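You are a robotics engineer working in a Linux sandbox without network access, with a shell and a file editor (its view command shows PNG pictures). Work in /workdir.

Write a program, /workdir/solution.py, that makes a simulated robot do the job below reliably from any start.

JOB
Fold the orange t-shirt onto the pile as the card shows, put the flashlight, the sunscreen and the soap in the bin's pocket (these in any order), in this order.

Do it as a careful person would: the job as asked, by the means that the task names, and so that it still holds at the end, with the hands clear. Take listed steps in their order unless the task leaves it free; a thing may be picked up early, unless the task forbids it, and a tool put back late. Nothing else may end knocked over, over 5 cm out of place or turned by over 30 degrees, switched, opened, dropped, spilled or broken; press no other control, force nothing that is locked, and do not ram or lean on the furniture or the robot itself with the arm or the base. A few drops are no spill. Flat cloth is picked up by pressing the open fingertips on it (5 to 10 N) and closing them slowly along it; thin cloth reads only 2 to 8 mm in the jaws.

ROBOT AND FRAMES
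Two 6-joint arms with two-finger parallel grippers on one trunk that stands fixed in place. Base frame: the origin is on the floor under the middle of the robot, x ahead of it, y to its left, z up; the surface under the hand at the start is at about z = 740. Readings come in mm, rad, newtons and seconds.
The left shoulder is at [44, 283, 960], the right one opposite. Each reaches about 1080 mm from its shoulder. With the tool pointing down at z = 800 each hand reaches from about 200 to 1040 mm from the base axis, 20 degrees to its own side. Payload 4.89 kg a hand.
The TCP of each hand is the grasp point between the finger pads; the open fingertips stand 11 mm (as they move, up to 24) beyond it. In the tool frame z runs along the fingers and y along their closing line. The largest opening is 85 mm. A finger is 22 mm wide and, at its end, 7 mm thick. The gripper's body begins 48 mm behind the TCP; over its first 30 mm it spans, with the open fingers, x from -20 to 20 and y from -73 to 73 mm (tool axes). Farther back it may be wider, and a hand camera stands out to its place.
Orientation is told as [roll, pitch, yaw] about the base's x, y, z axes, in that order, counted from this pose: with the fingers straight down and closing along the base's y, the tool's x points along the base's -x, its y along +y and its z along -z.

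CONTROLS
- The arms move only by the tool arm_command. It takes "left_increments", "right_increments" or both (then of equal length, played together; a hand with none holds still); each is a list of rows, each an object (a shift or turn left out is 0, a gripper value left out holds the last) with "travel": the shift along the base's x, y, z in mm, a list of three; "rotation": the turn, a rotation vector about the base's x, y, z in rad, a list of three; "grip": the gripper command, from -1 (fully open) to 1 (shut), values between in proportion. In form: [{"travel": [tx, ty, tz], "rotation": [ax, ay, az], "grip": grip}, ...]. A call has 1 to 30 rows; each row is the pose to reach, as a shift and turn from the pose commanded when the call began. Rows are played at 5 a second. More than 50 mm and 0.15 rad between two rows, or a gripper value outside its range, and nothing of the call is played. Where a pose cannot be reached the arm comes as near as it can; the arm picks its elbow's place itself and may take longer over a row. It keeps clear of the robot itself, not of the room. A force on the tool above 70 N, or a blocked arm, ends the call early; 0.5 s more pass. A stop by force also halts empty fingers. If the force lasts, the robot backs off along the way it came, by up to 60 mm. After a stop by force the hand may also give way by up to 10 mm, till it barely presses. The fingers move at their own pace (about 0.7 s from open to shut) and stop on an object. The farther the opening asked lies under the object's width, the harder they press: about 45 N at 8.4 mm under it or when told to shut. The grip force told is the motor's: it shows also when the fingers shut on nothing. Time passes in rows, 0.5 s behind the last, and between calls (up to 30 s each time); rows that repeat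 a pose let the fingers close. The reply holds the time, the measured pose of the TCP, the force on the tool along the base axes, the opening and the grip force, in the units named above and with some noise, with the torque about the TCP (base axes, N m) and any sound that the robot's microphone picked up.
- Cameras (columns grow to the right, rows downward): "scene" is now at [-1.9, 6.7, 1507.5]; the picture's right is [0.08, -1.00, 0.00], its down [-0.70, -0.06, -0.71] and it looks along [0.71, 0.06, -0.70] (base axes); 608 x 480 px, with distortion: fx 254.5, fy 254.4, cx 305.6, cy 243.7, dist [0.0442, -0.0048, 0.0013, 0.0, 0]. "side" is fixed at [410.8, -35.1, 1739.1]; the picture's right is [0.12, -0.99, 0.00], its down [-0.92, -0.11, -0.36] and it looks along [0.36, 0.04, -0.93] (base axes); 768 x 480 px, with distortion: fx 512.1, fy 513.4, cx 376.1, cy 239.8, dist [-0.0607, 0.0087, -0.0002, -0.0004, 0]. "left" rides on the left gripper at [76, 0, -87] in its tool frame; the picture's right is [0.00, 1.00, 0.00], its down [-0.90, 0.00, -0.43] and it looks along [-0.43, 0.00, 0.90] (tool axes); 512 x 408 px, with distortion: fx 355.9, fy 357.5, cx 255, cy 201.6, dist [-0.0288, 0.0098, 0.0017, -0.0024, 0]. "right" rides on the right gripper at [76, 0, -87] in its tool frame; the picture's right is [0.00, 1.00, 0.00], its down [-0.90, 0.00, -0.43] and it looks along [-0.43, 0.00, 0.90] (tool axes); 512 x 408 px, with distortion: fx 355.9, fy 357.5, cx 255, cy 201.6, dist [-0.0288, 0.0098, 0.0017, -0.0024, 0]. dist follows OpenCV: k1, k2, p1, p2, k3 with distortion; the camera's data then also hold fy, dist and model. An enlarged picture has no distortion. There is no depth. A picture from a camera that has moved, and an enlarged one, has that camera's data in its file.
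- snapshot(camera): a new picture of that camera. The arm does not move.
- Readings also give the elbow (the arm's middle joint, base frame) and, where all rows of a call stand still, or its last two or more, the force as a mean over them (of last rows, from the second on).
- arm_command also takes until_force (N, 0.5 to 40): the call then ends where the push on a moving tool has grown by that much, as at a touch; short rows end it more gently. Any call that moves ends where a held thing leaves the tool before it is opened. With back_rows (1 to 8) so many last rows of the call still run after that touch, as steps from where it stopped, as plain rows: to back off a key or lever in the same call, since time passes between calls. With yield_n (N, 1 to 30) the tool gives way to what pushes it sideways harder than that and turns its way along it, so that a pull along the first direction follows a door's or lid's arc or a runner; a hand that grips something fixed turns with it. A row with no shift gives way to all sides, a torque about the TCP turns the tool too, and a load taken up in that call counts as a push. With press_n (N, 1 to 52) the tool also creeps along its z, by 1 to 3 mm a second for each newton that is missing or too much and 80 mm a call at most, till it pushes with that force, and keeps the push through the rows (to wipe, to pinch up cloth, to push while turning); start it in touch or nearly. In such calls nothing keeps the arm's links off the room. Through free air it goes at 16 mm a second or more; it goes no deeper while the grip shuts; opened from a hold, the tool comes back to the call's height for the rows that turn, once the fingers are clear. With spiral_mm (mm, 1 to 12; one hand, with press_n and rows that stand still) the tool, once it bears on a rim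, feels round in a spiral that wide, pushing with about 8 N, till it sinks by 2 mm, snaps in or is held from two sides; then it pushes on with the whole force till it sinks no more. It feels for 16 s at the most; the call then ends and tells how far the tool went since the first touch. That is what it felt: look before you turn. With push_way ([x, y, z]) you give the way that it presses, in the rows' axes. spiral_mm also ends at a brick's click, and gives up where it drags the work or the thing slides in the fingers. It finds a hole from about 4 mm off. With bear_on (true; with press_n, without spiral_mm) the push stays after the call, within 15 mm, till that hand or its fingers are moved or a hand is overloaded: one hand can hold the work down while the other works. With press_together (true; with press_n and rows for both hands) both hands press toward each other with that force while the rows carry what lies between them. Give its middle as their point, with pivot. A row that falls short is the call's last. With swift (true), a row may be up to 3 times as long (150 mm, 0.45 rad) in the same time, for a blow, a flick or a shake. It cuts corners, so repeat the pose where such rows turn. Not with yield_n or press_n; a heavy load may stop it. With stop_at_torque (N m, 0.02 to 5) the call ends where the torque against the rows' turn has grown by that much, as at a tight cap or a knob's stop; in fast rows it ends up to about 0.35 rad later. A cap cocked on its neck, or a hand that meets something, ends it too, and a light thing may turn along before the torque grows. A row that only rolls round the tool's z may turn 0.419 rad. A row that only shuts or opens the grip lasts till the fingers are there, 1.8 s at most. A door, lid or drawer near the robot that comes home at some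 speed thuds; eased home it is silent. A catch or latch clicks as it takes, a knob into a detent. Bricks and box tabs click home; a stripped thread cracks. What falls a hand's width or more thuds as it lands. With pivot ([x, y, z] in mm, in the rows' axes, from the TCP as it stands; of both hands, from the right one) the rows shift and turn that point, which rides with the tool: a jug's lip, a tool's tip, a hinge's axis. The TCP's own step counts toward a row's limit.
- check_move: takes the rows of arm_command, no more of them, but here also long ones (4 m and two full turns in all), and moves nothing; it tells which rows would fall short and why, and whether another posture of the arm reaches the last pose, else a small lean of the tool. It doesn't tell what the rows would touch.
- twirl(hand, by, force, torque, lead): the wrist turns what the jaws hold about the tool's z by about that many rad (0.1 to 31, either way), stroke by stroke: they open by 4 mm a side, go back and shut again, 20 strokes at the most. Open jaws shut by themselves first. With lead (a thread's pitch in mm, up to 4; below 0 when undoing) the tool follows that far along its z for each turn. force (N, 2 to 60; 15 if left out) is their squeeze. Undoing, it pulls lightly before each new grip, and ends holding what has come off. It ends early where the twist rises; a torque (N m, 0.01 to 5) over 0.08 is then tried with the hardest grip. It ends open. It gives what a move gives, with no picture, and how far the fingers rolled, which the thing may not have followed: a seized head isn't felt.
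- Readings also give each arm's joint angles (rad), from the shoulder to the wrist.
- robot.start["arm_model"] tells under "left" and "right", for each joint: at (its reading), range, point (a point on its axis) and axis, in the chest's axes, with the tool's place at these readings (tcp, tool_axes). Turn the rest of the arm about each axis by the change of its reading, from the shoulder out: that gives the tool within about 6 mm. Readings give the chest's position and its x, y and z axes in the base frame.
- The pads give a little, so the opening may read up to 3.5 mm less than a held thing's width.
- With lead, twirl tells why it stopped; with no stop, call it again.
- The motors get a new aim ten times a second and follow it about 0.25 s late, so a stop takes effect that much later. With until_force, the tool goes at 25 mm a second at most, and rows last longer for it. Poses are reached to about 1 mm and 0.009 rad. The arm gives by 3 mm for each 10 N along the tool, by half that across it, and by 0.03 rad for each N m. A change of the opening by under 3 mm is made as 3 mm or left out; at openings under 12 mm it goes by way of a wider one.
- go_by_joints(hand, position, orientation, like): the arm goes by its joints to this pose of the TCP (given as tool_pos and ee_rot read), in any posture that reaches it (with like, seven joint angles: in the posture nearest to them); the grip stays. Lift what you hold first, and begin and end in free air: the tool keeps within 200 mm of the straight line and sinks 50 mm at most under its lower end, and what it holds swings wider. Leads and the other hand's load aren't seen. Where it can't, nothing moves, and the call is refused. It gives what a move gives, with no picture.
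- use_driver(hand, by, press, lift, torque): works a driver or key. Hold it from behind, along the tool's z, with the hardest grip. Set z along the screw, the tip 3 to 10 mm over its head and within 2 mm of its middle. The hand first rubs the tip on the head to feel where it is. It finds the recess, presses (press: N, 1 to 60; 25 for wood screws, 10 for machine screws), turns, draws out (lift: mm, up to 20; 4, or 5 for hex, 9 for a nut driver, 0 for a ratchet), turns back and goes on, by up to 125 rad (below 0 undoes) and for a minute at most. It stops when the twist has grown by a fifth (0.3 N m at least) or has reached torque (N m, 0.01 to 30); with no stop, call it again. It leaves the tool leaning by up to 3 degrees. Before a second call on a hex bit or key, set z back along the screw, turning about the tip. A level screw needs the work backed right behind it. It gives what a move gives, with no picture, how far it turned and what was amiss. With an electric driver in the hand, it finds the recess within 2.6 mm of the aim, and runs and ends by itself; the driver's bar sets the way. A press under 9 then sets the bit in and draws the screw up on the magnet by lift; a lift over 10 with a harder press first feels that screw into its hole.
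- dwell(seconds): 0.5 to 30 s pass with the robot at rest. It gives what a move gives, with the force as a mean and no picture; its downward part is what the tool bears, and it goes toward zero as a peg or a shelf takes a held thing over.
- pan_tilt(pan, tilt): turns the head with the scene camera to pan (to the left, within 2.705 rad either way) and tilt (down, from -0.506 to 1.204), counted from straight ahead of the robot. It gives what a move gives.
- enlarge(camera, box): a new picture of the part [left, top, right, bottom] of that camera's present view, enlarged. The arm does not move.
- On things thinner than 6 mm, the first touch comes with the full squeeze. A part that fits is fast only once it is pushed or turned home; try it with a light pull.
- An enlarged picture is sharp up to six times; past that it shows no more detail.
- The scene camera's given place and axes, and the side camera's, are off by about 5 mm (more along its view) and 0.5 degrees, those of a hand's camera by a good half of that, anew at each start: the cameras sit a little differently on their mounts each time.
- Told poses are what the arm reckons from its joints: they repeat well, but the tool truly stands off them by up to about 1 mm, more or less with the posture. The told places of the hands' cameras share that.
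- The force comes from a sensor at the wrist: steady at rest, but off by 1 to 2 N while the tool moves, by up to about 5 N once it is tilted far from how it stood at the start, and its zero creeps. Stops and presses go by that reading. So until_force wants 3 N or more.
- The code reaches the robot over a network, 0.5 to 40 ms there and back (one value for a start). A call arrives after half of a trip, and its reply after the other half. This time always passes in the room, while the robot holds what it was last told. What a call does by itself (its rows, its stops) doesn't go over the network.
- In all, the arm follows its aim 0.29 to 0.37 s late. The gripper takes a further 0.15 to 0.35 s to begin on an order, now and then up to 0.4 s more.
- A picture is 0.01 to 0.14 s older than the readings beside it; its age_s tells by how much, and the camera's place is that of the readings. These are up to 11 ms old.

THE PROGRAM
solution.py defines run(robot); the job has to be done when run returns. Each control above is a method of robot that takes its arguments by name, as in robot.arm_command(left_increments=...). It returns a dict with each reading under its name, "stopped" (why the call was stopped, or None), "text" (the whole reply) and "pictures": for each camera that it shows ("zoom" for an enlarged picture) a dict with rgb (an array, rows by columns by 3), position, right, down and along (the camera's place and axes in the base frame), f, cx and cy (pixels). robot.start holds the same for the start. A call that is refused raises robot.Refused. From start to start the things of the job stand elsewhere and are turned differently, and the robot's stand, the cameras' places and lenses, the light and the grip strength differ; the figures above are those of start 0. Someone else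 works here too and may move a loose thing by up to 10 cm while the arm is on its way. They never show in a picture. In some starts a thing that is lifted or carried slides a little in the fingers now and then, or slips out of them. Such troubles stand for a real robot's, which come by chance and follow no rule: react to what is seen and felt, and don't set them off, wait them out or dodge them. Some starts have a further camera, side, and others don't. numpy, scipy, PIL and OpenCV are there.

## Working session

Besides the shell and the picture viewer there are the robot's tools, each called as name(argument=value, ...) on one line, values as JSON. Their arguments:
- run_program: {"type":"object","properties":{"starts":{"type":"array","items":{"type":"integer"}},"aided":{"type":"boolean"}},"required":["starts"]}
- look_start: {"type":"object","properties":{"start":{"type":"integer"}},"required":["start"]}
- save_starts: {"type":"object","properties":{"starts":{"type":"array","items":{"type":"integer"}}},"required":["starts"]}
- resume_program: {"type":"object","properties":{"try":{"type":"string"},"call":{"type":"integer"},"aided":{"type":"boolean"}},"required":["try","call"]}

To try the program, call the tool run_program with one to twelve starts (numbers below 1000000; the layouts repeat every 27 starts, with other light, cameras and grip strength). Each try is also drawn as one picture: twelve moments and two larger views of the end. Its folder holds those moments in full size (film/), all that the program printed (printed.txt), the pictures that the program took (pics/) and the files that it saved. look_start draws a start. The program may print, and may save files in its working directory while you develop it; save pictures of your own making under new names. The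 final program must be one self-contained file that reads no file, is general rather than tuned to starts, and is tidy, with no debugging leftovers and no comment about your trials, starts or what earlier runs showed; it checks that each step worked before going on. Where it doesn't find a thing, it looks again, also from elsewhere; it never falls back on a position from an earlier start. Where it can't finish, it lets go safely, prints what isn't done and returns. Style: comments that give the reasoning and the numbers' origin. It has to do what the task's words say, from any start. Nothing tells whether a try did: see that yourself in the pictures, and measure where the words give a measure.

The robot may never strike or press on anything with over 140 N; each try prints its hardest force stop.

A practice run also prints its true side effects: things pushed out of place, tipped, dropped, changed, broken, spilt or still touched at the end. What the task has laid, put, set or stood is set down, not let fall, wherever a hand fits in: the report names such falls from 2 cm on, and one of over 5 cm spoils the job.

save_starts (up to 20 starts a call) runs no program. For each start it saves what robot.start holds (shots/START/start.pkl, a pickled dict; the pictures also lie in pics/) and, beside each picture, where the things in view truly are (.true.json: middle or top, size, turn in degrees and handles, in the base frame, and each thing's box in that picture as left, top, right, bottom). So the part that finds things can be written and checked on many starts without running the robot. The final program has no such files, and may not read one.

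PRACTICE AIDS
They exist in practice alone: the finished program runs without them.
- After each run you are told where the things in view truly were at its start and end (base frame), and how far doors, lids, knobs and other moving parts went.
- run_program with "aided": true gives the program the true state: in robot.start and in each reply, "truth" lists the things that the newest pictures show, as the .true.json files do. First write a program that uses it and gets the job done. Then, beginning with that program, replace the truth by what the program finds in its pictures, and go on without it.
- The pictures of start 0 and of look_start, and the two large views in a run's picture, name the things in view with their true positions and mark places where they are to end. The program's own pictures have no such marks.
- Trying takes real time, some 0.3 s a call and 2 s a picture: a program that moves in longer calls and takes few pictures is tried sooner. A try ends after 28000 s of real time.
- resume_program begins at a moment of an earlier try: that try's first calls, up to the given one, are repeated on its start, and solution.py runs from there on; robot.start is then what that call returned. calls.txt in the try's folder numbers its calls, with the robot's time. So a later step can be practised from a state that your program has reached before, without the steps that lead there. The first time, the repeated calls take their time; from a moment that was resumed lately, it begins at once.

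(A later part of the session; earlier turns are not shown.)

```bash
cd /workdir; ls; ls runs; ls runs/005_start5; ls -la --time-style=full-iso runs/005_start5 | head -20; wc -l dev/*.py
```

```text
__pycache__
dev
pics
runs
shots
solution.py
start0
view
003_start0
004_start0
004_start27
004_start54
004_start81
005_start0
005_start1
005_start13
005_start14
005_start17
005_start2
005_start3
005_start4
005_start5
005_start7
005_start8
005_start9
calls.txt
film
film.png
log.txt
meta.jsonl
pics
printed.txt
solution.py
total 1420
drwxr-xr-x  4 agent agent    4096 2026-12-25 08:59:13.640701725 +0000 .
drwxr-xr-x 19 agent agent    4096 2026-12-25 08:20:04.608615870 +0000 ..
-rw-r--r--  1 agent agent    1509 1970-01-01 00:00:00.000000000 +0000 calls.txt
drwxr-xr-x  2 agent agent    4096 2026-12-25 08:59:13.632701725 +0000 film
-rw-r--r--  1 agent agent 1365086 1970-01-01 00:00:00.000000000 +0000 film.png
-rw-r--r--  1 agent agent    9627 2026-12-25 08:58:43.396894499 +0000 log.txt
-rw-r--r--  1 agent agent   17749 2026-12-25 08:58:43.392700620 +0000 meta.jsonl
drwxr-xr-x  2 agent agent    4096 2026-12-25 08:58:43.387422920 +0000 pics
-rw-r--r--  1 agent agent       0 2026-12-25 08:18:22.559556582 +0000 printed.txt
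-rw-r--r--  1 agent agent   32697 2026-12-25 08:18:21.966947367 +0000 solution.py
   25 dev/devutil.py
   60 dev/e1.py
   32 dev/geo.py
   34 dev/hooks.py
   14 dev/mont.py
  301 dev/p1_base.py
  118 dev/p2_vision.py
  166 dev/p3_work.py
   81 dev/xlib.py
  831 total
```

```bash
cd /workdir; cat dev/p1_base.py
```

```text
import numpy as np
import cv2
from scipy import ndimage, optimize
from scipy.spatial.transform import Rotation

HANDS = ("left", "right")
OTHER = {"left": "right", "right": "left"}
SIDE = {"left": 1.0, "right": -1.0}


class Trouble(Exception):
    """A step did not work out; the caller may try it anew."""


def vec(*v):
    return np.array(v, float)


def unit(v):
    v = np.asarray(v, float)
    return v / max(np.linalg.norm(v), 1e-9)


def heading(a):
    return vec(np.cos(a), np.sin(a))


def angle(v):
    return float(np.arctan2(v[1], v[0]))


def perp(v):
    return vec(-v[1], v[0])


def wrap(a, period=2 * np.pi):
    return (a + period / 2) % period - period / 2


def dist(a, b):
    return float(np.linalg.norm(np.asarray(a, float) - b))


def turn2(a):
    return np.array([[np.cos(a), -np.sin(a)], [np.sin(a), np.cos(a)]])


def turn3(a):
    return Rotation.from_rotvec([0, 0, a]).as_matrix()


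# ----------------------------------------------------------------------------------------------
# Arms. All places are in the table's frame: x from its front edge inward, y to the left, z up
# from its top.
# ----------------------------------------------------------------------------------------------

TOOL_DOWN = np.diag([-1.0, 1.0, -1.0])
TIP = 24.0            # the shut fingertips stand this far beyond the TCP


def tip_length(opening):
    """The fingertips swing on 57 mm links: 24 mm beyond the TCP when shut, 11 mm when open."""
    return TIP - 57.0 + np.sqrt(57.0 ** 2 - (opening / 2 - 6.0) ** 2)


class Pose:
    """Where the shut fingertips are, the yaw of the hand, and its lean: a level vector towards
    where the fingers point, as long as their angle from the vertical. At yaw 0 the jaws close
    along y and the camera is on the -x side."""

    def __init__(self, at, yaw=0.0, lean=(0.0, 0.0)):
        self.at, self.yaw, self.lean = np.array(at, float), float(yaw), np.array(lean, float)

    @property
    def axes(self):
        return Rotation.from_rotvec([self.lean[1], -self.lean[0], 0]).as_matrix() @ turn3(self.yaw) @ TOOL_DOWN

    @property
    def tcp(self):
        return self.at - TIP * self.axes[:, 2]

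    def moved(self, dx=0.0, dy=0.0, dz=0.0):
        return Pose(self.at + (dx, dy, dz), self.yaw, self.lean)

    def to(self, xy=None, z=None):
        return Pose([*(self.at[:2] if xy is None else xy[:2]), self.at[2] if z is None else z], self.yaw, self.lean)

    def towards(self, other, s):
        return Pose(self.at + s * (other.at - self.at), self.yaw + s * (other.yaw - self.yaw),
                    self.lean + s * (other.lean - self.lean))

    @staticmethod
    def of(tcp, axes, near_yaw):
        z = axes[:, 2]
        lean = unit(z[:2]) * np.arccos(np.clip(-z[2], -1, 1))
        upright = Rotation.from_rotvec([-lean[1], lean[0], 0]).as_matrix() @ axes @ TOOL_DOWN
        return Pose(tcp + TIP * z, near_yaw + wrap(angle(upright[:, 0]) - near_yaw), lean)


class Arms:
    """Moves the hands along lists of poses and knows what they can reach."""

    # From robot.start["arm_model"]: upper arm plus forearm 817 mm, the wrist 134 mm to the inner
    # side and 100 mm on, the TCP 242 mm from the wrist, the last joint within 3.05 rad.
    STRETCH, OFFSET, WRIST, TOOL, ROLL = 803.0, 134.0, 100.0, 242.0, 2.9

    def __init__(self, robot):
        self.robot = robot
        self.reply = robot.start
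        self.origin, self.yaw = vec(0, 0, 740), 0.0
        self.wall = np.inf
        self.aim = {}
        self.set_frame(self.origin, 0.0)

    def set_frame(self, origin, yaw):
        self.origin, self.yaw, self.turn = np.array(origin, float), yaw, turn3(yaw)
        chest = np.array(self.robot.start["chest position"])
        self.foot = {h: self.from_base(chest + self.robot.start["arm_model"][h]["point"][0]) for h in HANDS}
        for hand in HANDS:
            self.aim[hand] = self.measured(hand)

    def from_base(self, p):
        return self.turn.T @ (np.asarray(p, float) - self.origin)

    def to_base(self, p):
        return self.turn @ np.asarray(p, float) + self.origin

    def measured(self, hand):
        axes = self.turn.T @ Rotation.from_euler("xyz", self.reply[hand + "_ee_rot"]).as_matrix() @ TOOL_DOWN
        tcp = self.from_base(self.reply[hand + "_tool_pos"])
        return Pose.of(tcp, axes, self.arm_plane(hand, tcp - self.TOOL * axes[:, 2]))

    def force(self, hand):
        return self.turn.T @ np.array(self.reply[hand + "_force"])

    def opening(self, hand):
        return self.reply[hand + "_grip_width"]

    def arm_plane(self, hand, wrist):
        """The heading of the upright plane in which the arm bends."""
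        x, y = np.moveaxis(wrist[..., :2] - self.foot[hand][:2], -1, 0)
        return np.arctan2(y, x) + SIDE[hand] * np.arcsin(np.minimum(1.0, self.OFFSET / np.hypot(x, y)))

    def reaches(self, hand, at, yaw, lean):
        """Whether the arm reaches these poses, with its forearm clear of the wall on the left.
        The arguments may be arrays of poses."""
        lean = np.asarray(lean, float)
        tilt = np.linalg.norm(lean, axis=-1, keepdims=True)
        along = np.concatenate([lean * np.sinc(tilt / np.pi), -np.cos(tilt)], -1)
        wrist = at - (self.TOOL + TIP) * along
        plane = self.arm_plane(hand, wrist)
        across = np.stack([-np.sin(plane), np.cos(plane), 0 * plane], -1)
        link = np.cross(along, across)
        square = np.linalg.norm(link, axis=-1)      # near 0 the wrist's first and last axes line up
        end = wrist - self.WRIST * link / square[..., None] + SIDE[hand] * self.OFFSET * across
        span = np.linalg.norm(end - self.foot[hand], axis=-1)
        housing = 85.0                              # radius of the wrist's housings, with 20 mm to spare
        return ((span > 230) & (span < self.STRETCH) & (np.abs(yaw - plane) < self.ROLL) & (square > 0.45)
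                & (np.maximum(end[..., 1], wrist[..., 1]) + housing < self.wall))

    def leaning(self, hand, at, yaw, most=1.2):
        """The pose at this place that leans least, or None if there is none."""
        at = np.asarray(at, float)
        out = angle(at - self.foot[hand]) + vec(0, 0.4, -0.4, 0.8, -0.8, 1.2, -1.2)
        leans = (np.arange(0, most + 0.01, 0.04)[:, None, None] * heading(out).T).reshape(-1, 2)
        good = self.reaches(hand, at, yaw, leans)
        return Pose(at, yaw, leans[np.argmax(good)]) if good.any() else None

    def nearest(self, hand, at, yaw, most=1.2):
        """As leaning, but a place out of reach is drawn in towards the arm."""
        at = np.array(at, float)
        for _ in range(40):
            pose = self.leaning(hand, at, yaw, most)
            if pose:
                return pose
            at[:2] += 12 * unit(self.foot[hand][:2] - at[:2])
        raise Trouble("the %s arm cannot reach %s" % (hand, at.round()))

    def call(self, name, **args):
        reply = getattr(self.robot, name)(**args)
        if "left_tool_pos" in reply:
            self.reply = reply
        return reply

    def play(self, rows, **options):
        """rows: hand -> list of (pose, opening or None), one for each fifth of a second."""
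        for first in range(0, len(next(iter(rows.values()))), 30):
            args = {}
            for hand, steps in rows.items():
                start, out = self.aim[hand], []
                for pose, opening in steps[first:first + 30]:
                    row = {"travel": (self.turn @ (pose.tcp - start.tcp)).tolist(),
                           "rotation": (self.turn @ Rotation.from_matrix(pose.axes @ start.axes.T).as_rotvec()).tolist()}
                    if opening is not None:
                        row["grip"] = float(np.clip(1 - opening / 42.5, -1, 1))
                    out.append(row)
                args[hand + "_increments"] = out
            stopped = self.call("arm_command", **args, **options)["stopped"]
            # Rows count from the commanded pose, which is not told: carry it along, and take the
            # reading instead after a stop, a shortfall, or for a hand at rest and free.
            for hand in HANDS:
                now = self.measured(hand)
                if hand in rows:
                    self.aim[hand] = rows[hand][first:first + 30][-1][0]
                    if stopped or dist(now.at, self.aim[hand].at) > 25:
                        self.aim[hand] = now
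                elif np.linalg.norm(self.force(hand)) < 2:
                    self.aim[hand] = now
            if stopped:
                return stopped
        return None

    def move(self, paths, speed=225.0, **options):
        """paths: hand -> waypoints, each a pose or (pose, opening[, speed]); the waypoints of two
        hands are passed together. Speeds are in mm/s. Returns why it was stopped, if it was."""
        last = {h: self.aim[h] for h in paths}
        rows = {h: [] for h in paths}
        swift = False
        for k in range(max(len(p) for p in paths.values())):
            goal, count = {}, 1
            for hand, path in paths.items():
                point = path[min(k, len(path) - 1)]
                pose, opening, pace = (*point, speed)[:3] if isinstance(point, tuple) else (point, None, speed)
                goal[hand] = pose, opening
                spin = np.hypot(pose.yaw - last[hand].yaw, dist(pose.lean, last[hand].lean))
                # A plain row may go 50 mm and 0.15 rad, a swift one three times that.
                count = max(count, int(np.ceil((dist(pose.at, last[hand].at) + 12 * spin) / (pace / 5))),
                            int(np.ceil(spin / (0.13 if pace <= 225 else min(0.4, pace / 1500)))))
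                swift = swift or pace > 225
            for hand, (pose, opening) in goal.items():
                rows[hand] += [(last[hand].towards(pose, (i + 1) / count), opening) for i in range(count)]
                last[hand] = pose
        if swift:
            options["swift"] = True
        return self.play(rows, **options)

    def go(self, hand, *path, **options):
        return self.move({hand: path}, **options)

    def picture(self, camera, box=None):
        if box is None:
            shot = self.call("snapshot", camera=camera)["pictures"][camera]
        else:
            shot = self.call("enlarge", camera=camera, box=[int(v) for v in box])["pictures"]["zoom"]
        return View(shot, self)


class View:
    """A picture and its camera, in the table's frame."""

    def __init__(self, shot, arms):
        self.rgb = np.ascontiguousarray(shot["rgb"])
        self.position = arms.from_base(shot["position"])
        self.axes = np.array([arms.turn.T @ np.asarray(shot[k], float) for k in ("right", "down", "along")])
        self.lens = np.array([[shot["f"], 0, shot["cx"]], [0, shot.get("fy") or shot["f"], shot["cy"]], [0, 0, 1]])
        self.dist = np.zeros(5) if shot.get("dist") is None else np.asarray(shot["dist"], float)

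    def project(self, points):
        x, y, z = np.moveaxis((np.asarray(points, float) - self.position) @ self.axes.T, -1, 0)
        x, y = x / np.maximum(z, 1), y / np.maximum(z, 1)
        k1, k2, p1, p2, k3 = self.dist
        r2 = np.minimum(x * x + y * y, 3.0)
        gain = 1 + r2 * (k1 + r2 * (k2 + r2 * k3))
        x, y = x * gain + 2 * p1 * x * y + p2 * (r2 + 2 * x * x), y * gain + p1 * (r2 + 2 * y * y) + 2 * p2 * x * y
        return np.stack([x, y], -1) * self.lens[[0, 1], [0, 1]] + self.lens[:2, 2]

    def rays(self, pixels):
        flat = cv2.undistortPoints(np.asarray(pixels, float).reshape(-1, 1, 2), self.lens, self.dist)[:, 0]
        return np.column_stack([flat, np.ones(len(flat))]) @ self.axes

    def on_plane(self, pixels, z):
        rays = self.rays(pixels)
        return (self.position + rays * ((z - self.position[2]) / np.minimum(rays[:, 2:], -1e-3)))[:, :2]


class Plan:
    """A view redrawn as seen from straight above, for things at height z. Rows run along x and
    columns along y."""

    def __init__(self, view, low, high, z=0.0, step=2.0):
        self.low, self.step = np.array(low, float), step
        x, y = np.meshgrid(np.arange(low[0], high[0], step), np.arange(low[1], high[1], step), indexing="ij")
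        self.xy = np.stack([x, y], -1)
        self.pixels = view.project(np.stack([x, y, np.full_like(x, z)], -1)).astype(np.float32)
        self.rgb = self.sample(view.rgb)
        self.seen = self.sample(np.full(view.rgb.shape[:2], 255, np.uint8)) == 255

    def sample(self, image):
        return cv2.remap(image, self.pixels[..., 0], self.pixels[..., 1], cv2.INTER_LINEAR)

    def at(self, image, points, order=1):
        index = (np.asarray(points, float) - self.low) / self.step
        return ndimage.map_coordinates(image.astype(np.float32), np.moveaxis(index, -1, 0), order=order, mode="nearest")

    def outline(self, mask):
        """The outline of the mask's largest part, anticlockwise seen from above."""
        found = cv2.findContours(mask.astype(np.uint8), cv2.RETR_EXTERNAL, cv2.CHAIN_APPROX_NONE)[0]
        points = max(found, key=cv2.contourArea)[:, 0, ::-1] * self.step + self.low
        return points if cv2.contourArea(points.astype(np.float32), True) > 0 else points[::-1]
```

```bash
cd /workdir; cat dev/p3_work.py dev/hooks.py dev/e1.py dev/x.sh
```

```text
# ----------------------------------------------------------------------------------------------
# The work place and the moves that handle cloth
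# ----------------------------------------------------------------------------------------------

FAST, BRISK = 600.0, 400.0        # mm/s for an empty hand, and for one that carries the shirt
CAMERA = vec(76, 0, -87)          # the hand camera, in the tool's frame


def shirt_outline(view, wall, z=3.0, step=2.0):
    """The plan of the free part of the table, the shirt's mask in it, and its outline."""
    plan = Plan(view, (-120, -200), (560, wall), z, step)
    mask = plan.sample(Tints(view.rgb).orange.astype(np.float32)) > 0.5
    mask = ndimage.binary_fill_holes(largest(closed(opened(mask), 5)))
    if mask.sum() * step ** 2 < 4000:
        raise Trouble("the shirt is not in view")
    return plan, mask, plan.outline(mask)


def tip_of(outline, index, reach=35.0):
    """The place of an outline's tip and the direction from it into the cloth."""
    tip = outline[index]
    ring = np.roll(outline, -index, 0)
    far = np.linalg.norm(ring - tip, axis=1) > reach
    ahead, behind = ring[np.argmax(far)], ring[::-1][np.argmax(far[::-1])]
    opening = (angle(behind - tip) - angle(ahead - tip)) % (2 * np.pi)
    return tip, heading(angle(ahead - tip) + opening / 2)


class Work:
    def __init__(self, robot):
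        self.arms = Arms(robot)
        self.bin = None
        self.bulk = {}        # for a hand that holds cloth: where the cloth hangs, counted from its yaw

    def survey(self):
        """Finds the table, the bin and the pile, and sets the table's frame."""
        arms = self.arms
        view = View(arms.robot.start["pictures"]["scene"], arms)
        pile = Box.around(find_pile(view, (-200, -1200), (1300, 1200))).middle
        yaw, gap, _ = find_edge(view, pile, angle(pile) + np.radians(np.arange(-40, 40, 1.0)),
                                np.arange(220, 450, 3.0), (-250, 450))
        _, right, _ = find_edge(view, pile, [yaw + np.pi / 2], np.arange(250, 600, 3.0), (-250, 250))
        # The head sees the lower edge of the table's front, which seems 22 mm nearer.
        gap -= 22
        arms.set_frame(arms.to_base([*(pile - gap * heading(yaw) + 160 * perp(heading(yaw))), 0]), yaw)
        arms.wall = TABLE_WIDTH - right - 160
        arms.move({h: [arms.aim[h].to(z=max(arms.aim[h].at[2], 330)), pose] for h, pose in
                   (("left", self.view_pose("left", (230, 330))), ("right", self.view_pose("right", (250, -230), 520)))},
                  FAST)
        views = {h: arms.picture(h) for h in HANDS}
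        pile = Box.around(find_pile(views["right"], (0, -450), (600, 150))).middle
        box = find_bin(views["right"], pile)
        yaw, gap, _ = find_edge(views["left"], vec(200, 250), np.radians(np.arange(-2, 2.1, 0.25)),
                                np.arange(160, 240, 1.5), (-250, 250))
        origin = vec(200, 250) - gap * heading(yaw)
        origin += perp(heading(yaw)) * np.max((box.corners - origin) @ perp(heading(yaw)))
        self.bin = Box((box.middle - origin) @ turn2(yaw), box.yaw - yaw, BIN)
        arms.wall -= origin[1]
        arms.set_frame(arms.to_base([*origin, 0]), arms.yaw + yaw)

    def view_pose(self, hand, target, height=640.0, yaw=0.0):
        """A pose from which the hand's camera has the target in the part of its picture that the
        fingers leave free: that lies 14 degrees ahead of the tool's axis."""
        for tilt in np.arange(0.08, 0.9, 0.06):
            for way in (0, 0.3, -0.3, 0.6, -0.6, 0.9, -0.9):
                pose = Pose((0, 0, 0), yaw + way, tilt * heading(yaw + way))
                camera = vec(*(target - height * np.tan(tilt + 0.3) * heading(pose.yaw)), height)
                pose.at = camera - pose.axes @ (CAMERA - (0, 0, TIP))
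                if self.arms.reaches(hand, pose.at, pose.yaw, pose.lean):
                    return pose
        raise Trouble("the %s camera cannot see %s" % (hand, target))

    def look(self, hand="left", target=(230, 320), height=640.0, yaw=0.0):
        arms = self.arms
        pose = self.view_pose(hand, vec(*target), height, yaw)
        rise = [arms.aim[hand].moved(dz=110)] if arms.aim[hand].at[2] < 100 else []
        arms.go(hand, *[arms.nearest(hand, p.at, p.yaw) for p in rise], pose, pose, speed=FAST)
        return arms.picture(hand)

    def clear_of_bin(self, pose, opening):
        """Whether the fingers and the camera stay off the bin's rim."""
        fingers = [(x, s * (opening / 2 + wide), TIP - back) for x in (-12, 12) for s in (-1, 1)
                   for wide, back in ((8, 0), (22, 40))]
        camera = [(x, y, z) for x in (55, 105) for y in (-25, 25) for z in (-110, -65)]
        points = pose.tcp + np.array(fingers + camera) @ pose.axes.T
        return not np.any((self.bin.clearance(points) < 6) & (points[:, 2] < RIM + 14)) and points[8:, 2].min() > 12

    def pinch_pose(self, hand, place, yaw, opening, slack=0.6, height=0.0):
        """The pose that sets both fingertips on the table round this place, with a yaw near the one
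        asked or its reverse, or None. The hand leans only about the line between its fingertips,
        so that both touch."""
        arms = self.arms
        turn, flip, tilt = (a.ravel() for a in np.meshgrid(
            np.linspace(-slack, slack, 13), np.arange(-2, 3) * np.pi, np.arange(-0.6, 0.61, 0.05)))
        yaws = yaw + turn + flip
        way = heading(yaws).T
        # A leaning finger touches with its rear corner, 11 mm from its middle.
        at = np.column_stack([place + way * np.clip(40 * tilt, -8, 8)[:, None], height + 11 * np.abs(np.sin(tilt))])
        lean = way * tilt[:, None]
        good = arms.reaches(hand, at, yaws, lean) & arms.reaches(hand, at + (0, 0, 70), yaws, lean)
        cost = 1.5 * np.abs(tilt) + np.abs(turn) + 0.1 * np.abs(yaws - angle(place - arms.foot[hand][:2]))
        for k in [k for k in np.argsort(cost) if good[k]][:150]:
            pose = Pose(at[k], yaws[k], lean[k])
            if self.clear_of_bin(pose, opening):
                return pose
        return None

    def pinch(self, hand, pose, opening, inward, above=18.0):
        """Presses the open fingertips on the cloth, shuts them along it and lifts a little."""
        arms = self.arms
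        now = arms.aim[hand]
        over = pose.moved(dz=70)
        path = [now.moved(dz=70)] if now.at[2] < 50 else []
        arms.go(hand, *[(p, opening) for p in path], (over, opening), (pose.moved(dz=above), opening, 200), speed=FAST)
        if not arms.go(hand, pose.moved(dz=-8), until_force=4):
            raise Trouble("the fingers met nothing")
        # The arm gives 0.3 mm for each newton: 1.3 mm more make the touch about 6 N. As the fingers
        # shut they grow longer, and the hand rises with them.
        touch = arms.aim[hand].moved(dz=-1.3)
        grow = TIP - tip_length(opening)
        rows = [(touch.moved(dz=0.8 * (grow - TIP + tip_length(w))), w) for w in np.linspace(opening, 0, 5)]
        arms.play({hand: rows + [rows[-1]]})
        self.bulk[hand] = angle(inward) - pose.yaw
        log("pinched", hand, touch.at, arms.opening(hand), arms.force(hand))
        if arms.opening(hand) < 0.8:
            raise Trouble("the fingers shut on nothing")

    def pinch_tip(self, hand, tip, inward, inset=17.0, opening=40.0, above=18.0):
        pose = self.pinch_pose(hand, tip + inset * inward, angle(inward), opening, slack=1.2)
        if pose is None:
            raise Trouble("the %s hand cannot get at %s" % (hand, tip.round()))
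        self.pinch(hand, pose, opening, inward, above)

    def yaw_for(self, hand, way):
        """The yaw at which the held cloth leaves the fingers towards this heading."""
        plane = angle(self.arms.aim[hand].at - self.arms.foot[hand])
        return plane + np.clip(wrap(way - self.bulk[hand] - plane), -2.5, 2.5)

    def pair(self, right_at, span, line=np.pi / 2):
        """Poses for two hands that hold the cloth span apart, the right one as near this place as
        both arms allow."""
        arms = self.arms
        yaws = {"right": self.yaw_for("right", line), "left": self.yaw_for("left", line + np.pi)}
        shifts = sorted(((x, y) for x in range(-300, 1, 15) for y in range(-150, 151, 15)),
                        key=lambda s: np.hypot(s[0], 2 * s[1]))
        for shift in shifts:
            at = vec(*shift, 0) + right_at
            right = arms.leaning("right", at, yaws["right"])
            left = right and arms.leaning("left", at + (*(span * heading(line)), 0), yaws["left"])
            if left:
                return {"left": left, "right": right}
        raise Trouble("the arms cannot hold the shirt there")

    def move_pair(self, pairs, speed=BRISK, **options):
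        return self.arms.move({h: [p[h] for p in pairs] for h in HANDS}, speed, **options)

    def span(self):
        return dist(self.arms.aim["left"].at, self.arms.aim["right"].at)

    def let_go(self, *hands):
        arms = self.arms
        arms.move({h: [(arms.aim[h], 60.0), (arms.aim[h], 60.0), (arms.aim[h].moved(dz=25), 85.0)] for h in hands})
        for hand in hands:
            self.bulk.pop(hand, None)


import time as _time, os as _os, re as _re, json as _json
np.set_printoptions(precision=1,suppress=True,linewidth=200)
_T0=_time.time(); _N=[0]; _TRUTH={}; _ARMS=[]
def log(*a):
    with open("log.txt","a") as f: print(*a,file=f)
def variant():
    m=_re.search(r'start(\d+)',_os.getcwd()); return int(m.group(1)) if m else 0
_call=Arms.call
def _logged(self,name,**args):
    rep=_call(self,name,**args); _N[0]+=1; _ARMS[:]=[self]
    tr=rep.get('truth') or []
    for t in tr: _TRUTH[t['name']]=t
    import sys
    f=sys._getframe(1); who=[]
    while f and f.f_code.co_name not in('run','<module>'):
        if f.f_code.co_name not in('play','move','go','call'): who.append(f.f_code.co_name)
        f=f.f_back
    s=f"[{_N[0]}] {name[:4]} {'<'.join(who[:3])} real={_time.time()-_T0:.0f} t={self.reply['t']:.1f}"
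    for h in HANDS:
        if h+'_increments' in args:
            m=self.measured(h); s+=f" {h[0].upper()}{m.at.round()} y{m.yaw:.1f} l{np.linalg.norm(m.lean):.2f} F{self.force(h)} w{self.opening(h)}"
    if rep['stopped']: s+=' STOP '+rep['stopped'][:90]
    if 'fall' in rep['text'] or 'short' in rep['text'] or 'sound' in rep['text']: s+=' TEXT '+' | '.join(l for l in rep['text'].split('\n') if 'fall' in l or 'short' in l or 'sound' in l)[:200]
    log(s)
    if rep.get('pictures'):
        meta={'n':_N[0],'t':self.reply['t'],'who':who,'cam':list(rep['pictures'])[0],'origin':self.origin.tolist(),'yaw':float(self.yaw),'wall':float(self.wall),'truth':tr,
              'hands':{h:self.measured(h).at.tolist() for h in HANDS},'open':{h:self.opening(h) for h in HANDS}}
        with open('meta.jsonl','a') as f: f.write(_json.dumps(meta)+'\n')
        if any(t['name']=='orange t-shirt' for t in tr): log('   TRUTH',keys().round().tolist(),_TRUTH['orange t-shirt']['lies_open'],_TRUTH['orange t-shirt']['top_z']-740)
    return rep
Arms.call=_logged
def keys():
    t=_TRUTH['orange t-shirt']; return np.array([_ARMS[0].from_base(p) for p in t['own_corners']+[t['neck']]])

def stretch(w,z,start,most,x=90):
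    A=w.arms
    p=w.pair(vec(x,-40,z),start)
    w.move_pair([{h:A.nearest(h,A.aim[h].at+(0,0,90),A.aim[h].yaw) for h in HANDS},p])
    q=A.nearest('left',p['left'].at+(0,most-start,0),p['left'].yaw)
    A.go('left',q,until_force=4)
    log('span',w.span(),A.force('left'),A.force('right'))
    return w.span()
def head(w,at):
    A=w.arms; rel=A.to_base(at)-(0,0,1510)
    A.call('pan_tilt',pan=angle(rel),tilt=float(np.arctan2(-rel[2],np.hypot(*rel[:2]))))
def zoom(w,at,half=380):
    A=w.arms
    return A.picture('scene',(304-120,240-110,304+120,240+110))
def run(robot):
    w=Work(robot); A=w.arms; v=variant()
    w.survey(); log('frame',A.origin,A.yaw,'wall',A.wall,'bin',w.bin.middle,w.bin.yaw,'feet',A.foot)
    head(w,vec(100,180,230))
    plan,mask,out=shirt_outline(A.picture('left'),A.wall,10)
    c=plan.xy[mask].mean(0)
    score=np.linalg.norm(out-c,axis=1)-0.3*np.maximum(out[:,0]-330,0)-np.maximum(70-w.bin.clearance(out),0)
    w.pinch_tip('left',*tip_of(out,int(np.argmax(score))),above=30)
    park=A.aim['right']
    for it in range(4):
        now=A.aim['left']; land=vec(60,70); end=vec(440,470); d=unit(end-land)
        top=A.nearest('left',(*land,590),now.yaw)
        yaw=w.yaw_for('left',angle(-d))
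        fin=A.nearest('left',(*end,20),yaw,0.7)
        A.go('left',(A.nearest('left',(*(0.7*now.at[:2]+0.3*land),300),now.yaw),0.),top,top,A.nearest('left',(*land,520),yaw),A.nearest('left',(*(land*.5+end*.5),230),yaw),fin,speed=BRISK)
        view=w.look('right',(170,170),480,0.8)
        plan,mask,out=shirt_outline(view,A.wall)
        k=int(np.argmax(np.linalg.norm(out-fin.at[:2],axis=1))); tip,inw=tip_of(out,k)
        dd=np.linalg.norm(keys()[:,:2]-tip,axis=1); log('tip',tip,'len',dist(tip,fin.at[:2]),'to keys',dd)
        if it>=1 and dd[:2].min()<35 or it==3: break
        A.go('right',park,speed=FAST)
        w.let_go('left')
        w.pinch_tip('left',tip,inw)
    w.pinch_tip('right',tip,inw)
    s=stretch(w,380,w.span()-30,560); zoom(w,0)
    w.move_pair([w.pair(vec(300,-40,340),s-8),w.pair(vec(20,40,40),s-8)],300)
    w.let_go('left'); held=A.aim['left'].at[:2]
    plan,mask,out=shirt_outline(w.look(),A.wall)
    n=-perp(unit(held-A.aim['right'].at[:2]))
    w.pinch_tip('left',*tip_of(out,int(np.argmax(out@n))))
    s=stretch(w,520,260,520); zoom(w,0)
    w.move_pair([w.pair(vec(330,20,470),s-8),w.pair(vec(230,40,290),s-8),w.pair(vec(0,50,60),s-8)],300)
    w.let_go('left')
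    plan,mask,out=shirt_outline(w.look(),A.wall)
    K=keys()[:2,:2]; B=K[np.argmax(np.linalg.norm(K-A.aim['right'].at[:2],axis=1))]
    k=int(np.argmin(np.linalg.norm(out-B,axis=1))); log('B',B,'off outline',dist(out[k],B))
    w.pinch_tip('left',*(tip_of(out,k) if dist(out[k],B)<20 else (B,unit(plan.xy[mask].mean(0)-B))))
    s=stretch(w,470,220,400); zoom(w,0)
    back,fwd,zt=[(-180,200,450),(-100,200,440),(-180,250,420)][v%3]
    f=w.pair(vec(fwd,110,zt),s-8); e=w.pair(vec(30,110,25),s-8)
    b={h:f[h].moved(dx=back-fwd) for h in HANDS}
    w.move_pair([b,b,b,b],250)
    w.move_pair([f,e],740)
    w.let_go(*HANDS)
    A.go('right',A.aim['right'].moved(dz=100),park,speed=FAST)
    w.look()
#!/bin/bash
# experiment = parts + logging hooks + the script on stdin
cd /workdir; cat dev/p1_base.py dev/p2_vision.py dev/p3_work.py dev/p[4-9]_*.py dev/hooks.py - 2>/dev/null > solution.py; python3 -m py_compile solution.py
```

```bash
cd /workdir; cut -c1-210 runs/005_start5/log.txt
```

```text
[1] arm_ survey real=6 t=2.6 L[ 59. 331. 535.] y-0.0 l0.08 F[ 0.9  0.7 -0.1] w85.1 R[ 127. -231.  416.] y0.0 l0.08 F[ 0.7  0.4 -0.7] w85.1
[2] snap picture<survey real=9 t=2.6
   TRUTH [[310.0, 262.0, 1.0], [260.0, 307.0, 1.0], [228.0, 335.0, 5.0], [375.0, 213.0, 1.0], [256.0, 373.0, 1.0]] 0.24 73.0
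[3] snap picture<survey real=11 t=2.6
   TRUTH [[310.0, 262.0, 1.0], [260.0, 307.0, 1.0], [228.0, 335.0, 5.0], [375.0, 213.0, 1.0], [256.0, 373.0, 1.0]] 0.24 73.0
frame [570.7   1.6 740. ] 0.004694759936698184 wall 734.8259829201666 bin [ 264.7 -145.5] 0.06656816654816045 feet {'left': array([-508.5,  421. ,  220.1]), 'right': array([-512.4, -419. ,  220.1])}
[4] pan_ head real=15 t=4.0
[5] snap picture real=17 t=4.0
   TRUTH [[324.0, 286.0, 1.0], [274.0, 331.0, 1.0], [242.0, 359.0, 5.0], [389.0, 237.0, 1.0], [270.0, 397.0, 1.0]] 0.24 73.0
[6] arm_ pinch<pinch_tip real=30 t=5.8 L[236. 391.  30.] y-0.8 l0.01 F[ 0.1 -0.1  0.5] w40.5
[7] arm_ pinch<pinch_tip real=109 t=7.9 L[236. 391.   0.] y-0.8 l0.00 F[-0.1  0.1  1.1] w40.7 STOP stopped in row 1 (left hand): the force on the tool changed by as much as was asked; the c
[8] arm_ pinch<pinch_tip real=181 t=12.0 L[236. 391.   2.] y-0.8 l0.00 F[1.8 1.5 4.5] w3.7
pinched left [236.5 391.1  -1.1] 3.7 [1.8 1.5 4.5]
[9] arm_  real=271 t=18.0 L[439. 470.  21.] y-2.3 l0.16 F[ 0.1 -0.2  0. ] w3.7
[10] arm_ look real=289 t=19.5 R[ 96.  92. 374.] y0.8 l0.08 F[ 0.   0.2 -0.2] w85.1
[11] snap picture<look real=291 t=19.5
   TRUTH [[191.0, 95.0, 7.0], [213.0, 175.0, 2.0], [314.0, 339.0, 1.0], [333.0, 247.0, 1.0], [428.0, 448.0, 10.0]] 0.36 56.0
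tip [192.  94.] len 450.4220243282959 to keys [  1.3  84.1 273.6 208.3 426. ]
[12] arm_  real=314 t=20.9 R[ 140. -208.  416.] y0.0 l0.08 F[-0.4  0.  -0.2] w85.1
[13] arm_ let_go real=330 t=22.7 L[440. 470.  44.] y-2.3 l0.16 F[ 0.6 -0.6 -0.4] w85.1
[14] arm_ pinch<pinch_tip real=333 t=24.8 L[198. 111.  18.] y-1.9 l0.00 F[ 0.1 -0.2  0.7] w40.0
[15] arm_ pinch<pinch_tip real=348 t=26.5 L[198. 111.   1.] y-1.9 l0.00 F[0.  0.9 1.5] w40.0 STOP stopped in row 1 (left hand): the force on the tool changed by as much as was asked; the c
[16] arm_ pinch<pinch_tip real=436 t=30.6 L[198. 111.   3.] y-1.9 l0.01 F[-0.8  0.1  4.7] w3.7
pinched left [198.2 110.9  -0.3] 3.7 [-0.8  0.1  4.7]
[17] arm_  real=553 t=38.1 L[402. 430.  62.] y0.8 l0.12 F[0.9 0.7 0. ] w3.7
[18] arm_  real=579 t=39.0 L[439. 471.  20.] y0.8 l0.16 F[ 1.1 -0.   0.3] w3.7
[19] arm_ look real=625 t=41.3 R[ 96.  93. 375.] y0.8 l0.08 F[-0.5 -0.2 -0.4] w85.1
[20] snap picture<look real=627 t=41.3
   TRUTH [[451.0, 485.0, 36.0], [313.0, 340.0, 1.0], [101.0, 105.0, 7.0], [243.0, 309.0, 1.0], [114.0, 219.0, 2.0]] 0.43 36.0
tip [108.  94.] len 501.5974481593781 to keys [520.1 320.1  13.1 254.  125. ]
[21] arm_  real=661 t=43.4 R[ 141. -206.  415.] y0.0 l0.08 F[-0.3  0.1 -0.5] w85.1
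[22] arm_ let_go real=693 t=46.2 L[439. 471.  44.] y0.8 l0.16 F[ 0.   0.7 -0.1] w84.9
[23] arm_ pinch<pinch_tip real=701 t=48.9 L[113. 111.  17.] y-1.9 l0.00 F[0.6 0.1 0. ] w40.5
[24] arm_ pinch<pinch_tip real=725 t=50.5 L[114. 111.   1.] y-1.9 l0.01 F[-0.5 -0.5  1.4] w40.5 STOP stopped in row 1 (left hand): the force on the tool changed by as much as was asked; the c
[25] arm_ pinch<pinch_tip real=771 t=53.8 L[114. 111.   3.] y-1.9 l0.00 F[ 0.7 -0.2  5. ] w3.2
pinched left [113.8 111.3  -0.1] 3.2 [ 0.7 -0.2  5. ]
[26] arm_  real=856 t=61.4 L[402. 429.  62.] y0.8 l0.13 F[ 0.5 -0.1  0.6] w3.2
[27] arm_  real=871 t=62.3 L[439. 469.  19.] y0.8 l0.16 F[ 0.8  0.1 -0.5] w3.2
[28] arm_ look real=898 t=63.8 R[ 95.  92. 376.] y0.8 l0.08 F[ 1.   0.3 -0.4] w85.1
[29] snap picture<look real=900 t=63.8
   TRUTH [[107.0, 174.0, 1.0], [229.0, 208.0, 11.0], [448.0, 478.0, 23.0], [160.0, 135.0, 1.0], [317.0, 323.0, 2.0]] 0.39 37.0
tip [ 64. 168.] len 482.26548705044195 to keys [ 43.5 170.2 493.4 101.6 296.5]
[30] arm_  real=921 t=65.1 R[ 140. -208.  416.] y-0.0 l0.08 F[ 0.4  0.2 -1.2] w85.1
[31] arm_ let_go real=936 t=67.7 L[440. 470.  45.] y0.8 l0.16 F[ 0.   0.1 -0.2] w85.1
[32] arm_ pinch<pinch_tip real=954 t=70.9 L[ 79. 178.  18.] y0.5 l0.00 F[0.1 0.7 0.4] w40.0
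[33] arm_ pinch<pinch_tip real=995 t=72.4 L[ 80. 177.   4.] y0.5 l0.00 F[-0.  -0.2  2.8] w40.0 STOP stopped in row 1 (left hand): the force on the tool changed by as much as was asked; the c
[34] arm_ pinch<pinch_tip real=1101 t=75.3 L[ 79. 178.   5.] y0.5 l0.00 F[ 1.3 -1.   4.9] w6.0
pinched left [ 80.  177.3   2.2] 6.0 [ 1.3 -1.   4.9]
[35] arm_  real=1272 t=82.8 L[401. 430.  63.] y-2.3 l0.13 F[-0.4  0.2 -0.5] w4.8
[36] arm_  real=1283 t=83.8 L[439. 470.  20.] y-2.3 l0.16 F[ 0.6  0.1 -0.3] w4.8
[37] arm_ look real=1307 t=86.0 R[ 95.  92. 376.] y0.8 l0.08 F[-0.2  0.5 -0.2] w85.1
[38] snap picture<look real=1308 t=86.0
   TRUTH [[434.0, 459.0, 2.0], [315.0, 330.0, 1.0], [165.0, 84.0, 5.0], [232.0, 358.0, 13.0], [187.0, 273.0, 2.0]] 0.36 41.0
tip [174.  74.] len 477.0450712458939 to keys [465.2 292.2  13.4 290.2 198.9]
[39] arm_ pinch<pinch_tip real=1327 t=87.6 R[178.  90.  18.] y1.3 l0.00 F[-0.4 -0.3 -0.3] w40.0
[40] arm_ pinch<pinch_tip real=1367 t=89.3 R[178.  90.   1.] y1.3 l0.01 F[-0.2  0.6  1.4] w40.0 STOP stopped in row 1 (right hand): the force on the tool changed by as much as was asked; the 
[41] arm_ pinch<pinch_tip real=1654 t=101.3 R[178.  90.   2.] y1.3 l0.00 F[-0.4 -1.2  4.2] w3.7
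pinched right [178.4  89.8  -0.3] 3.7 [-0.4 -1.2  4.2]
[42] arm_ move_pair<stretch real=1689 t=103.5 L[ 90. 391. 379.] y-1.6 l0.00 F[ 0.4  0.6 -1.7] w4.8 R[ 89. -41. 379.] y1.6 l0.01 F[ 0.5 -0.3 -0.9] w3.7
[43] arm_ stretch real=1734 t=107.1 L[ 91. 459. 380.] y-1.6 l0.00 F[-0.3 -1.7 -1.1] w4.4 STOP stopped in row 2 (left hand): the force on the tool changed by as much as was asked; the c
span 499.4948577510898 [-0.3 -1.7 -1.1] [-0.4  1.9 -0.7]
[44] enla picture<zoom real=1736 t=107.1
   TRUTH [[92.0, 447.0, 360.0], [96.0, 267.0, 199.0], [89.0, -49.0, 382.0], [57.0, 388.0, 175.0], [82.0, 143.0, 221.0]] 0.15 397.0
[45] arm_ move_pair real=1794 t=111.0 L[ 21. 531.  40.] y-1.6 l0.01 F[ 1.  -1.  -0.8] w4.8 R[20. 40. 40.] y1.6 l0.00 F[-0.7  1.1 -0.7] w3.7
[46] arm_ let_go real=1816 t=112.8 L[ 21. 531.  64.] y-1.6 l0.00 F[-0.4 -0.3  0.2] w85.1
[47] arm_ look real=1837 t=114.5 L[ 59. 320. 535.] y0.0 l0.08 F[-0.2 -0.9 -0.6] w85.1
[48] snap picture<look real=1838 t=114.5
   TRUTH [[9.0, 522.0, 1.0], [141.0, 337.0, 2.0], [18.0, 30.0, 43.0], [102.0, 437.0, 1.0], [128.0, 204.0, 4.0]] 0.38 57.0
[49] arm_ pinch<pinch_tip real=1858 t=116.4 L[142. 332.  18.] y0.2 l0.00 F[ 0.7 -0.6  0. ] w40.5
[50] arm_ pinch<pinch_tip real=1887 t=118.0 L[142. 332.   2.] y0.2 l0.00 F[ 0.4 -0.1  2.7] w40.5 STOP stopped in row 1 (left hand): the force on the tool changed by as much as was asked; the c
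[51] arm_ pinch<pinch_tip real=1945 t=121.6 L[142. 332.   3.] y0.2 l0.00 F[-0.1 -0.1  4.8] w4.4
pinched left [142.  332.4   0.4] 4.4 [-0.1 -0.1  4.8]
[52] arm_ move_pair<stretch real=1984 t=123.9 L[ 89. 220. 520.] y1.6 l0.01 F[ 0.6 -0.5 -0.3] w3.7 R[ 89. -40. 520.] y1.6 l0.08 F[-0.4  0.  -0.2] w3.7
[53] arm_ stretch real=2057 t=129.3 L[ 90. 331. 519.] y1.6 l0.01 F[ 0.6 -2.7 -1.6] w3.7 STOP stopped in row 3 (left hand): the force on the tool changed by as much as was asked; the c
span 370.74928144405334 [ 0.6 -2.7 -1.6] [-0.5  3.8 -0.3]
[54] enla picture<zoom real=2059 t=129.3
   TRUTH [[110.0, 348.0, 268.0], [90.0, 331.0, 519.0], [89.0, -47.0, 522.0], [89.0, 152.0, 122.0], [79.0, 10.0, 311.0]] 0.14 537.0
[55] arm_ move_pair real=2123 t=133.0 L[ -1. 413.  60.] y1.6 l0.00 F[ 0.2 -2.3  0. ] w3.7 R[-1. 52. 60.] y1.6 l0.01 F[0.1 1.8 0.1] w3.7
[56] arm_ let_go real=2158 t=135.7 L[ -1. 413.  86.] y1.6 l0.00 F[-0.3 -0.4  0. ] w85.1
[57] arm_ look real=2177 t=137.5 L[ 58. 320. 536.] y0.0 l0.08 F[ 0.6 -0.2 -1.2] w85.1
[58] snap picture<look real=2179 t=137.5
   TRUTH [[186.0, 449.0, 7.0], [-19.0, 350.0, -103.0], [-1.0, 41.0, 63.0], [351.0, 228.0, 8.0], [143.0, 105.0, 21.0]] 0.64 76.0
B [186.4 448.5] off outline 3.5226616733948197
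[59] arm_ pinch<pinch_tip real=2197 t=139.6 L[172. 434.  18.] y0.8 l0.00 F[ 0.5  0.1 -0.4] w40.0
[60] arm_ pinch<pinch_tip real=2213 t=141.2 L[173. 434.   1.] y0.8 l0.00 F[-0.  -0.3  1.4] w40.0 STOP stopped in row 1 (left hand): the force on the tool changed by as much as was asked; the c
[61] arm_ pinch<pinch_tip real=2264 t=148.6 L[173. 434.   2.] y0.8 l0.00 F[ 0.2 -0.1  4.5] w3.7
pinched left [172.5 433.8  -0.5] 3.7 [ 0.2 -0.1  4.5]
[62] arm_ move_pair<stretch real=2281 t=151.0 L[ 89. 179. 469.] y1.6 l0.01 F[ 0.4  0.5 -0.3] w3.7 R[ 90. -41. 470.] y1.6 l0.00 F[-0.1 -0.1 -0.4] w3.7
[63] arm_ stretch real=2330 t=158.8 L[ 90. 360. 470.] y1.6 l0.00 F[-0.2 -0.5 -1.3] w3.7
span 400.156488950158 [-0.2 -0.5 -1.3] [ 0.2 -0.  -0.7]
[64] enla picture<zoom real=2332 t=158.8
   TRUTH [[88.0, 382.0, 471.0], [24.0, 216.0, 242.0], [89.0, -49.0, 473.0], [90.0, 277.0, 154.0], [82.0, 38.0, 247.0]] 0.22 488.0
[65] arm_ move_pair real=2350 t=161.4 L[-180.  502.  419.] y1.6 l0.00 F[ 0.3 -0.4 -0.2] w3.7 R[-179.  110.  420.] y1.6 l0.52 F[-1.5  0.  -1.5] w3.7
[66] arm_ move_pair real=2390 t=164.8 L[ 29. 502.  25.] y1.6 l0.00 F[ 0.7  0.3 -0.1] w3.7 R[ 31. 109.  26.] y1.6 l0.01 F[-0.3 -0.2 -0.2] w3.7
[67] arm_ let_go real=2414 t=168.2 L[ 30. 502.  50.] y1.6 l0.00 F[-0.1 -0.1 -0.6] w85.1 R[ 31. 110.  50.] y1.6 l0.00 F[-0.4  0.4  0.1] w85.1
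[68] arm_  real=2416 t=169.8 R[ 141. -206.  416.] y0.0 l0.08 F[-0.7 -0.1 -1.2] w85.1
[69] arm_ look real=2419 t=172.4 L[ 59. 320. 536.] y-0.0 l0.08 F[ 0.   0.3 -0.1] w85.1
[70] snap picture<look real=2420 t=172.4
   TRUTH [[19.0, 519.0, 2.0], [71.0, 357.0, 2.0], [39.0, 90.0, 14.0], [149.0, 421.0, 1.0], [95.0, 184.0, 1.0]] 0.26 55.0
```

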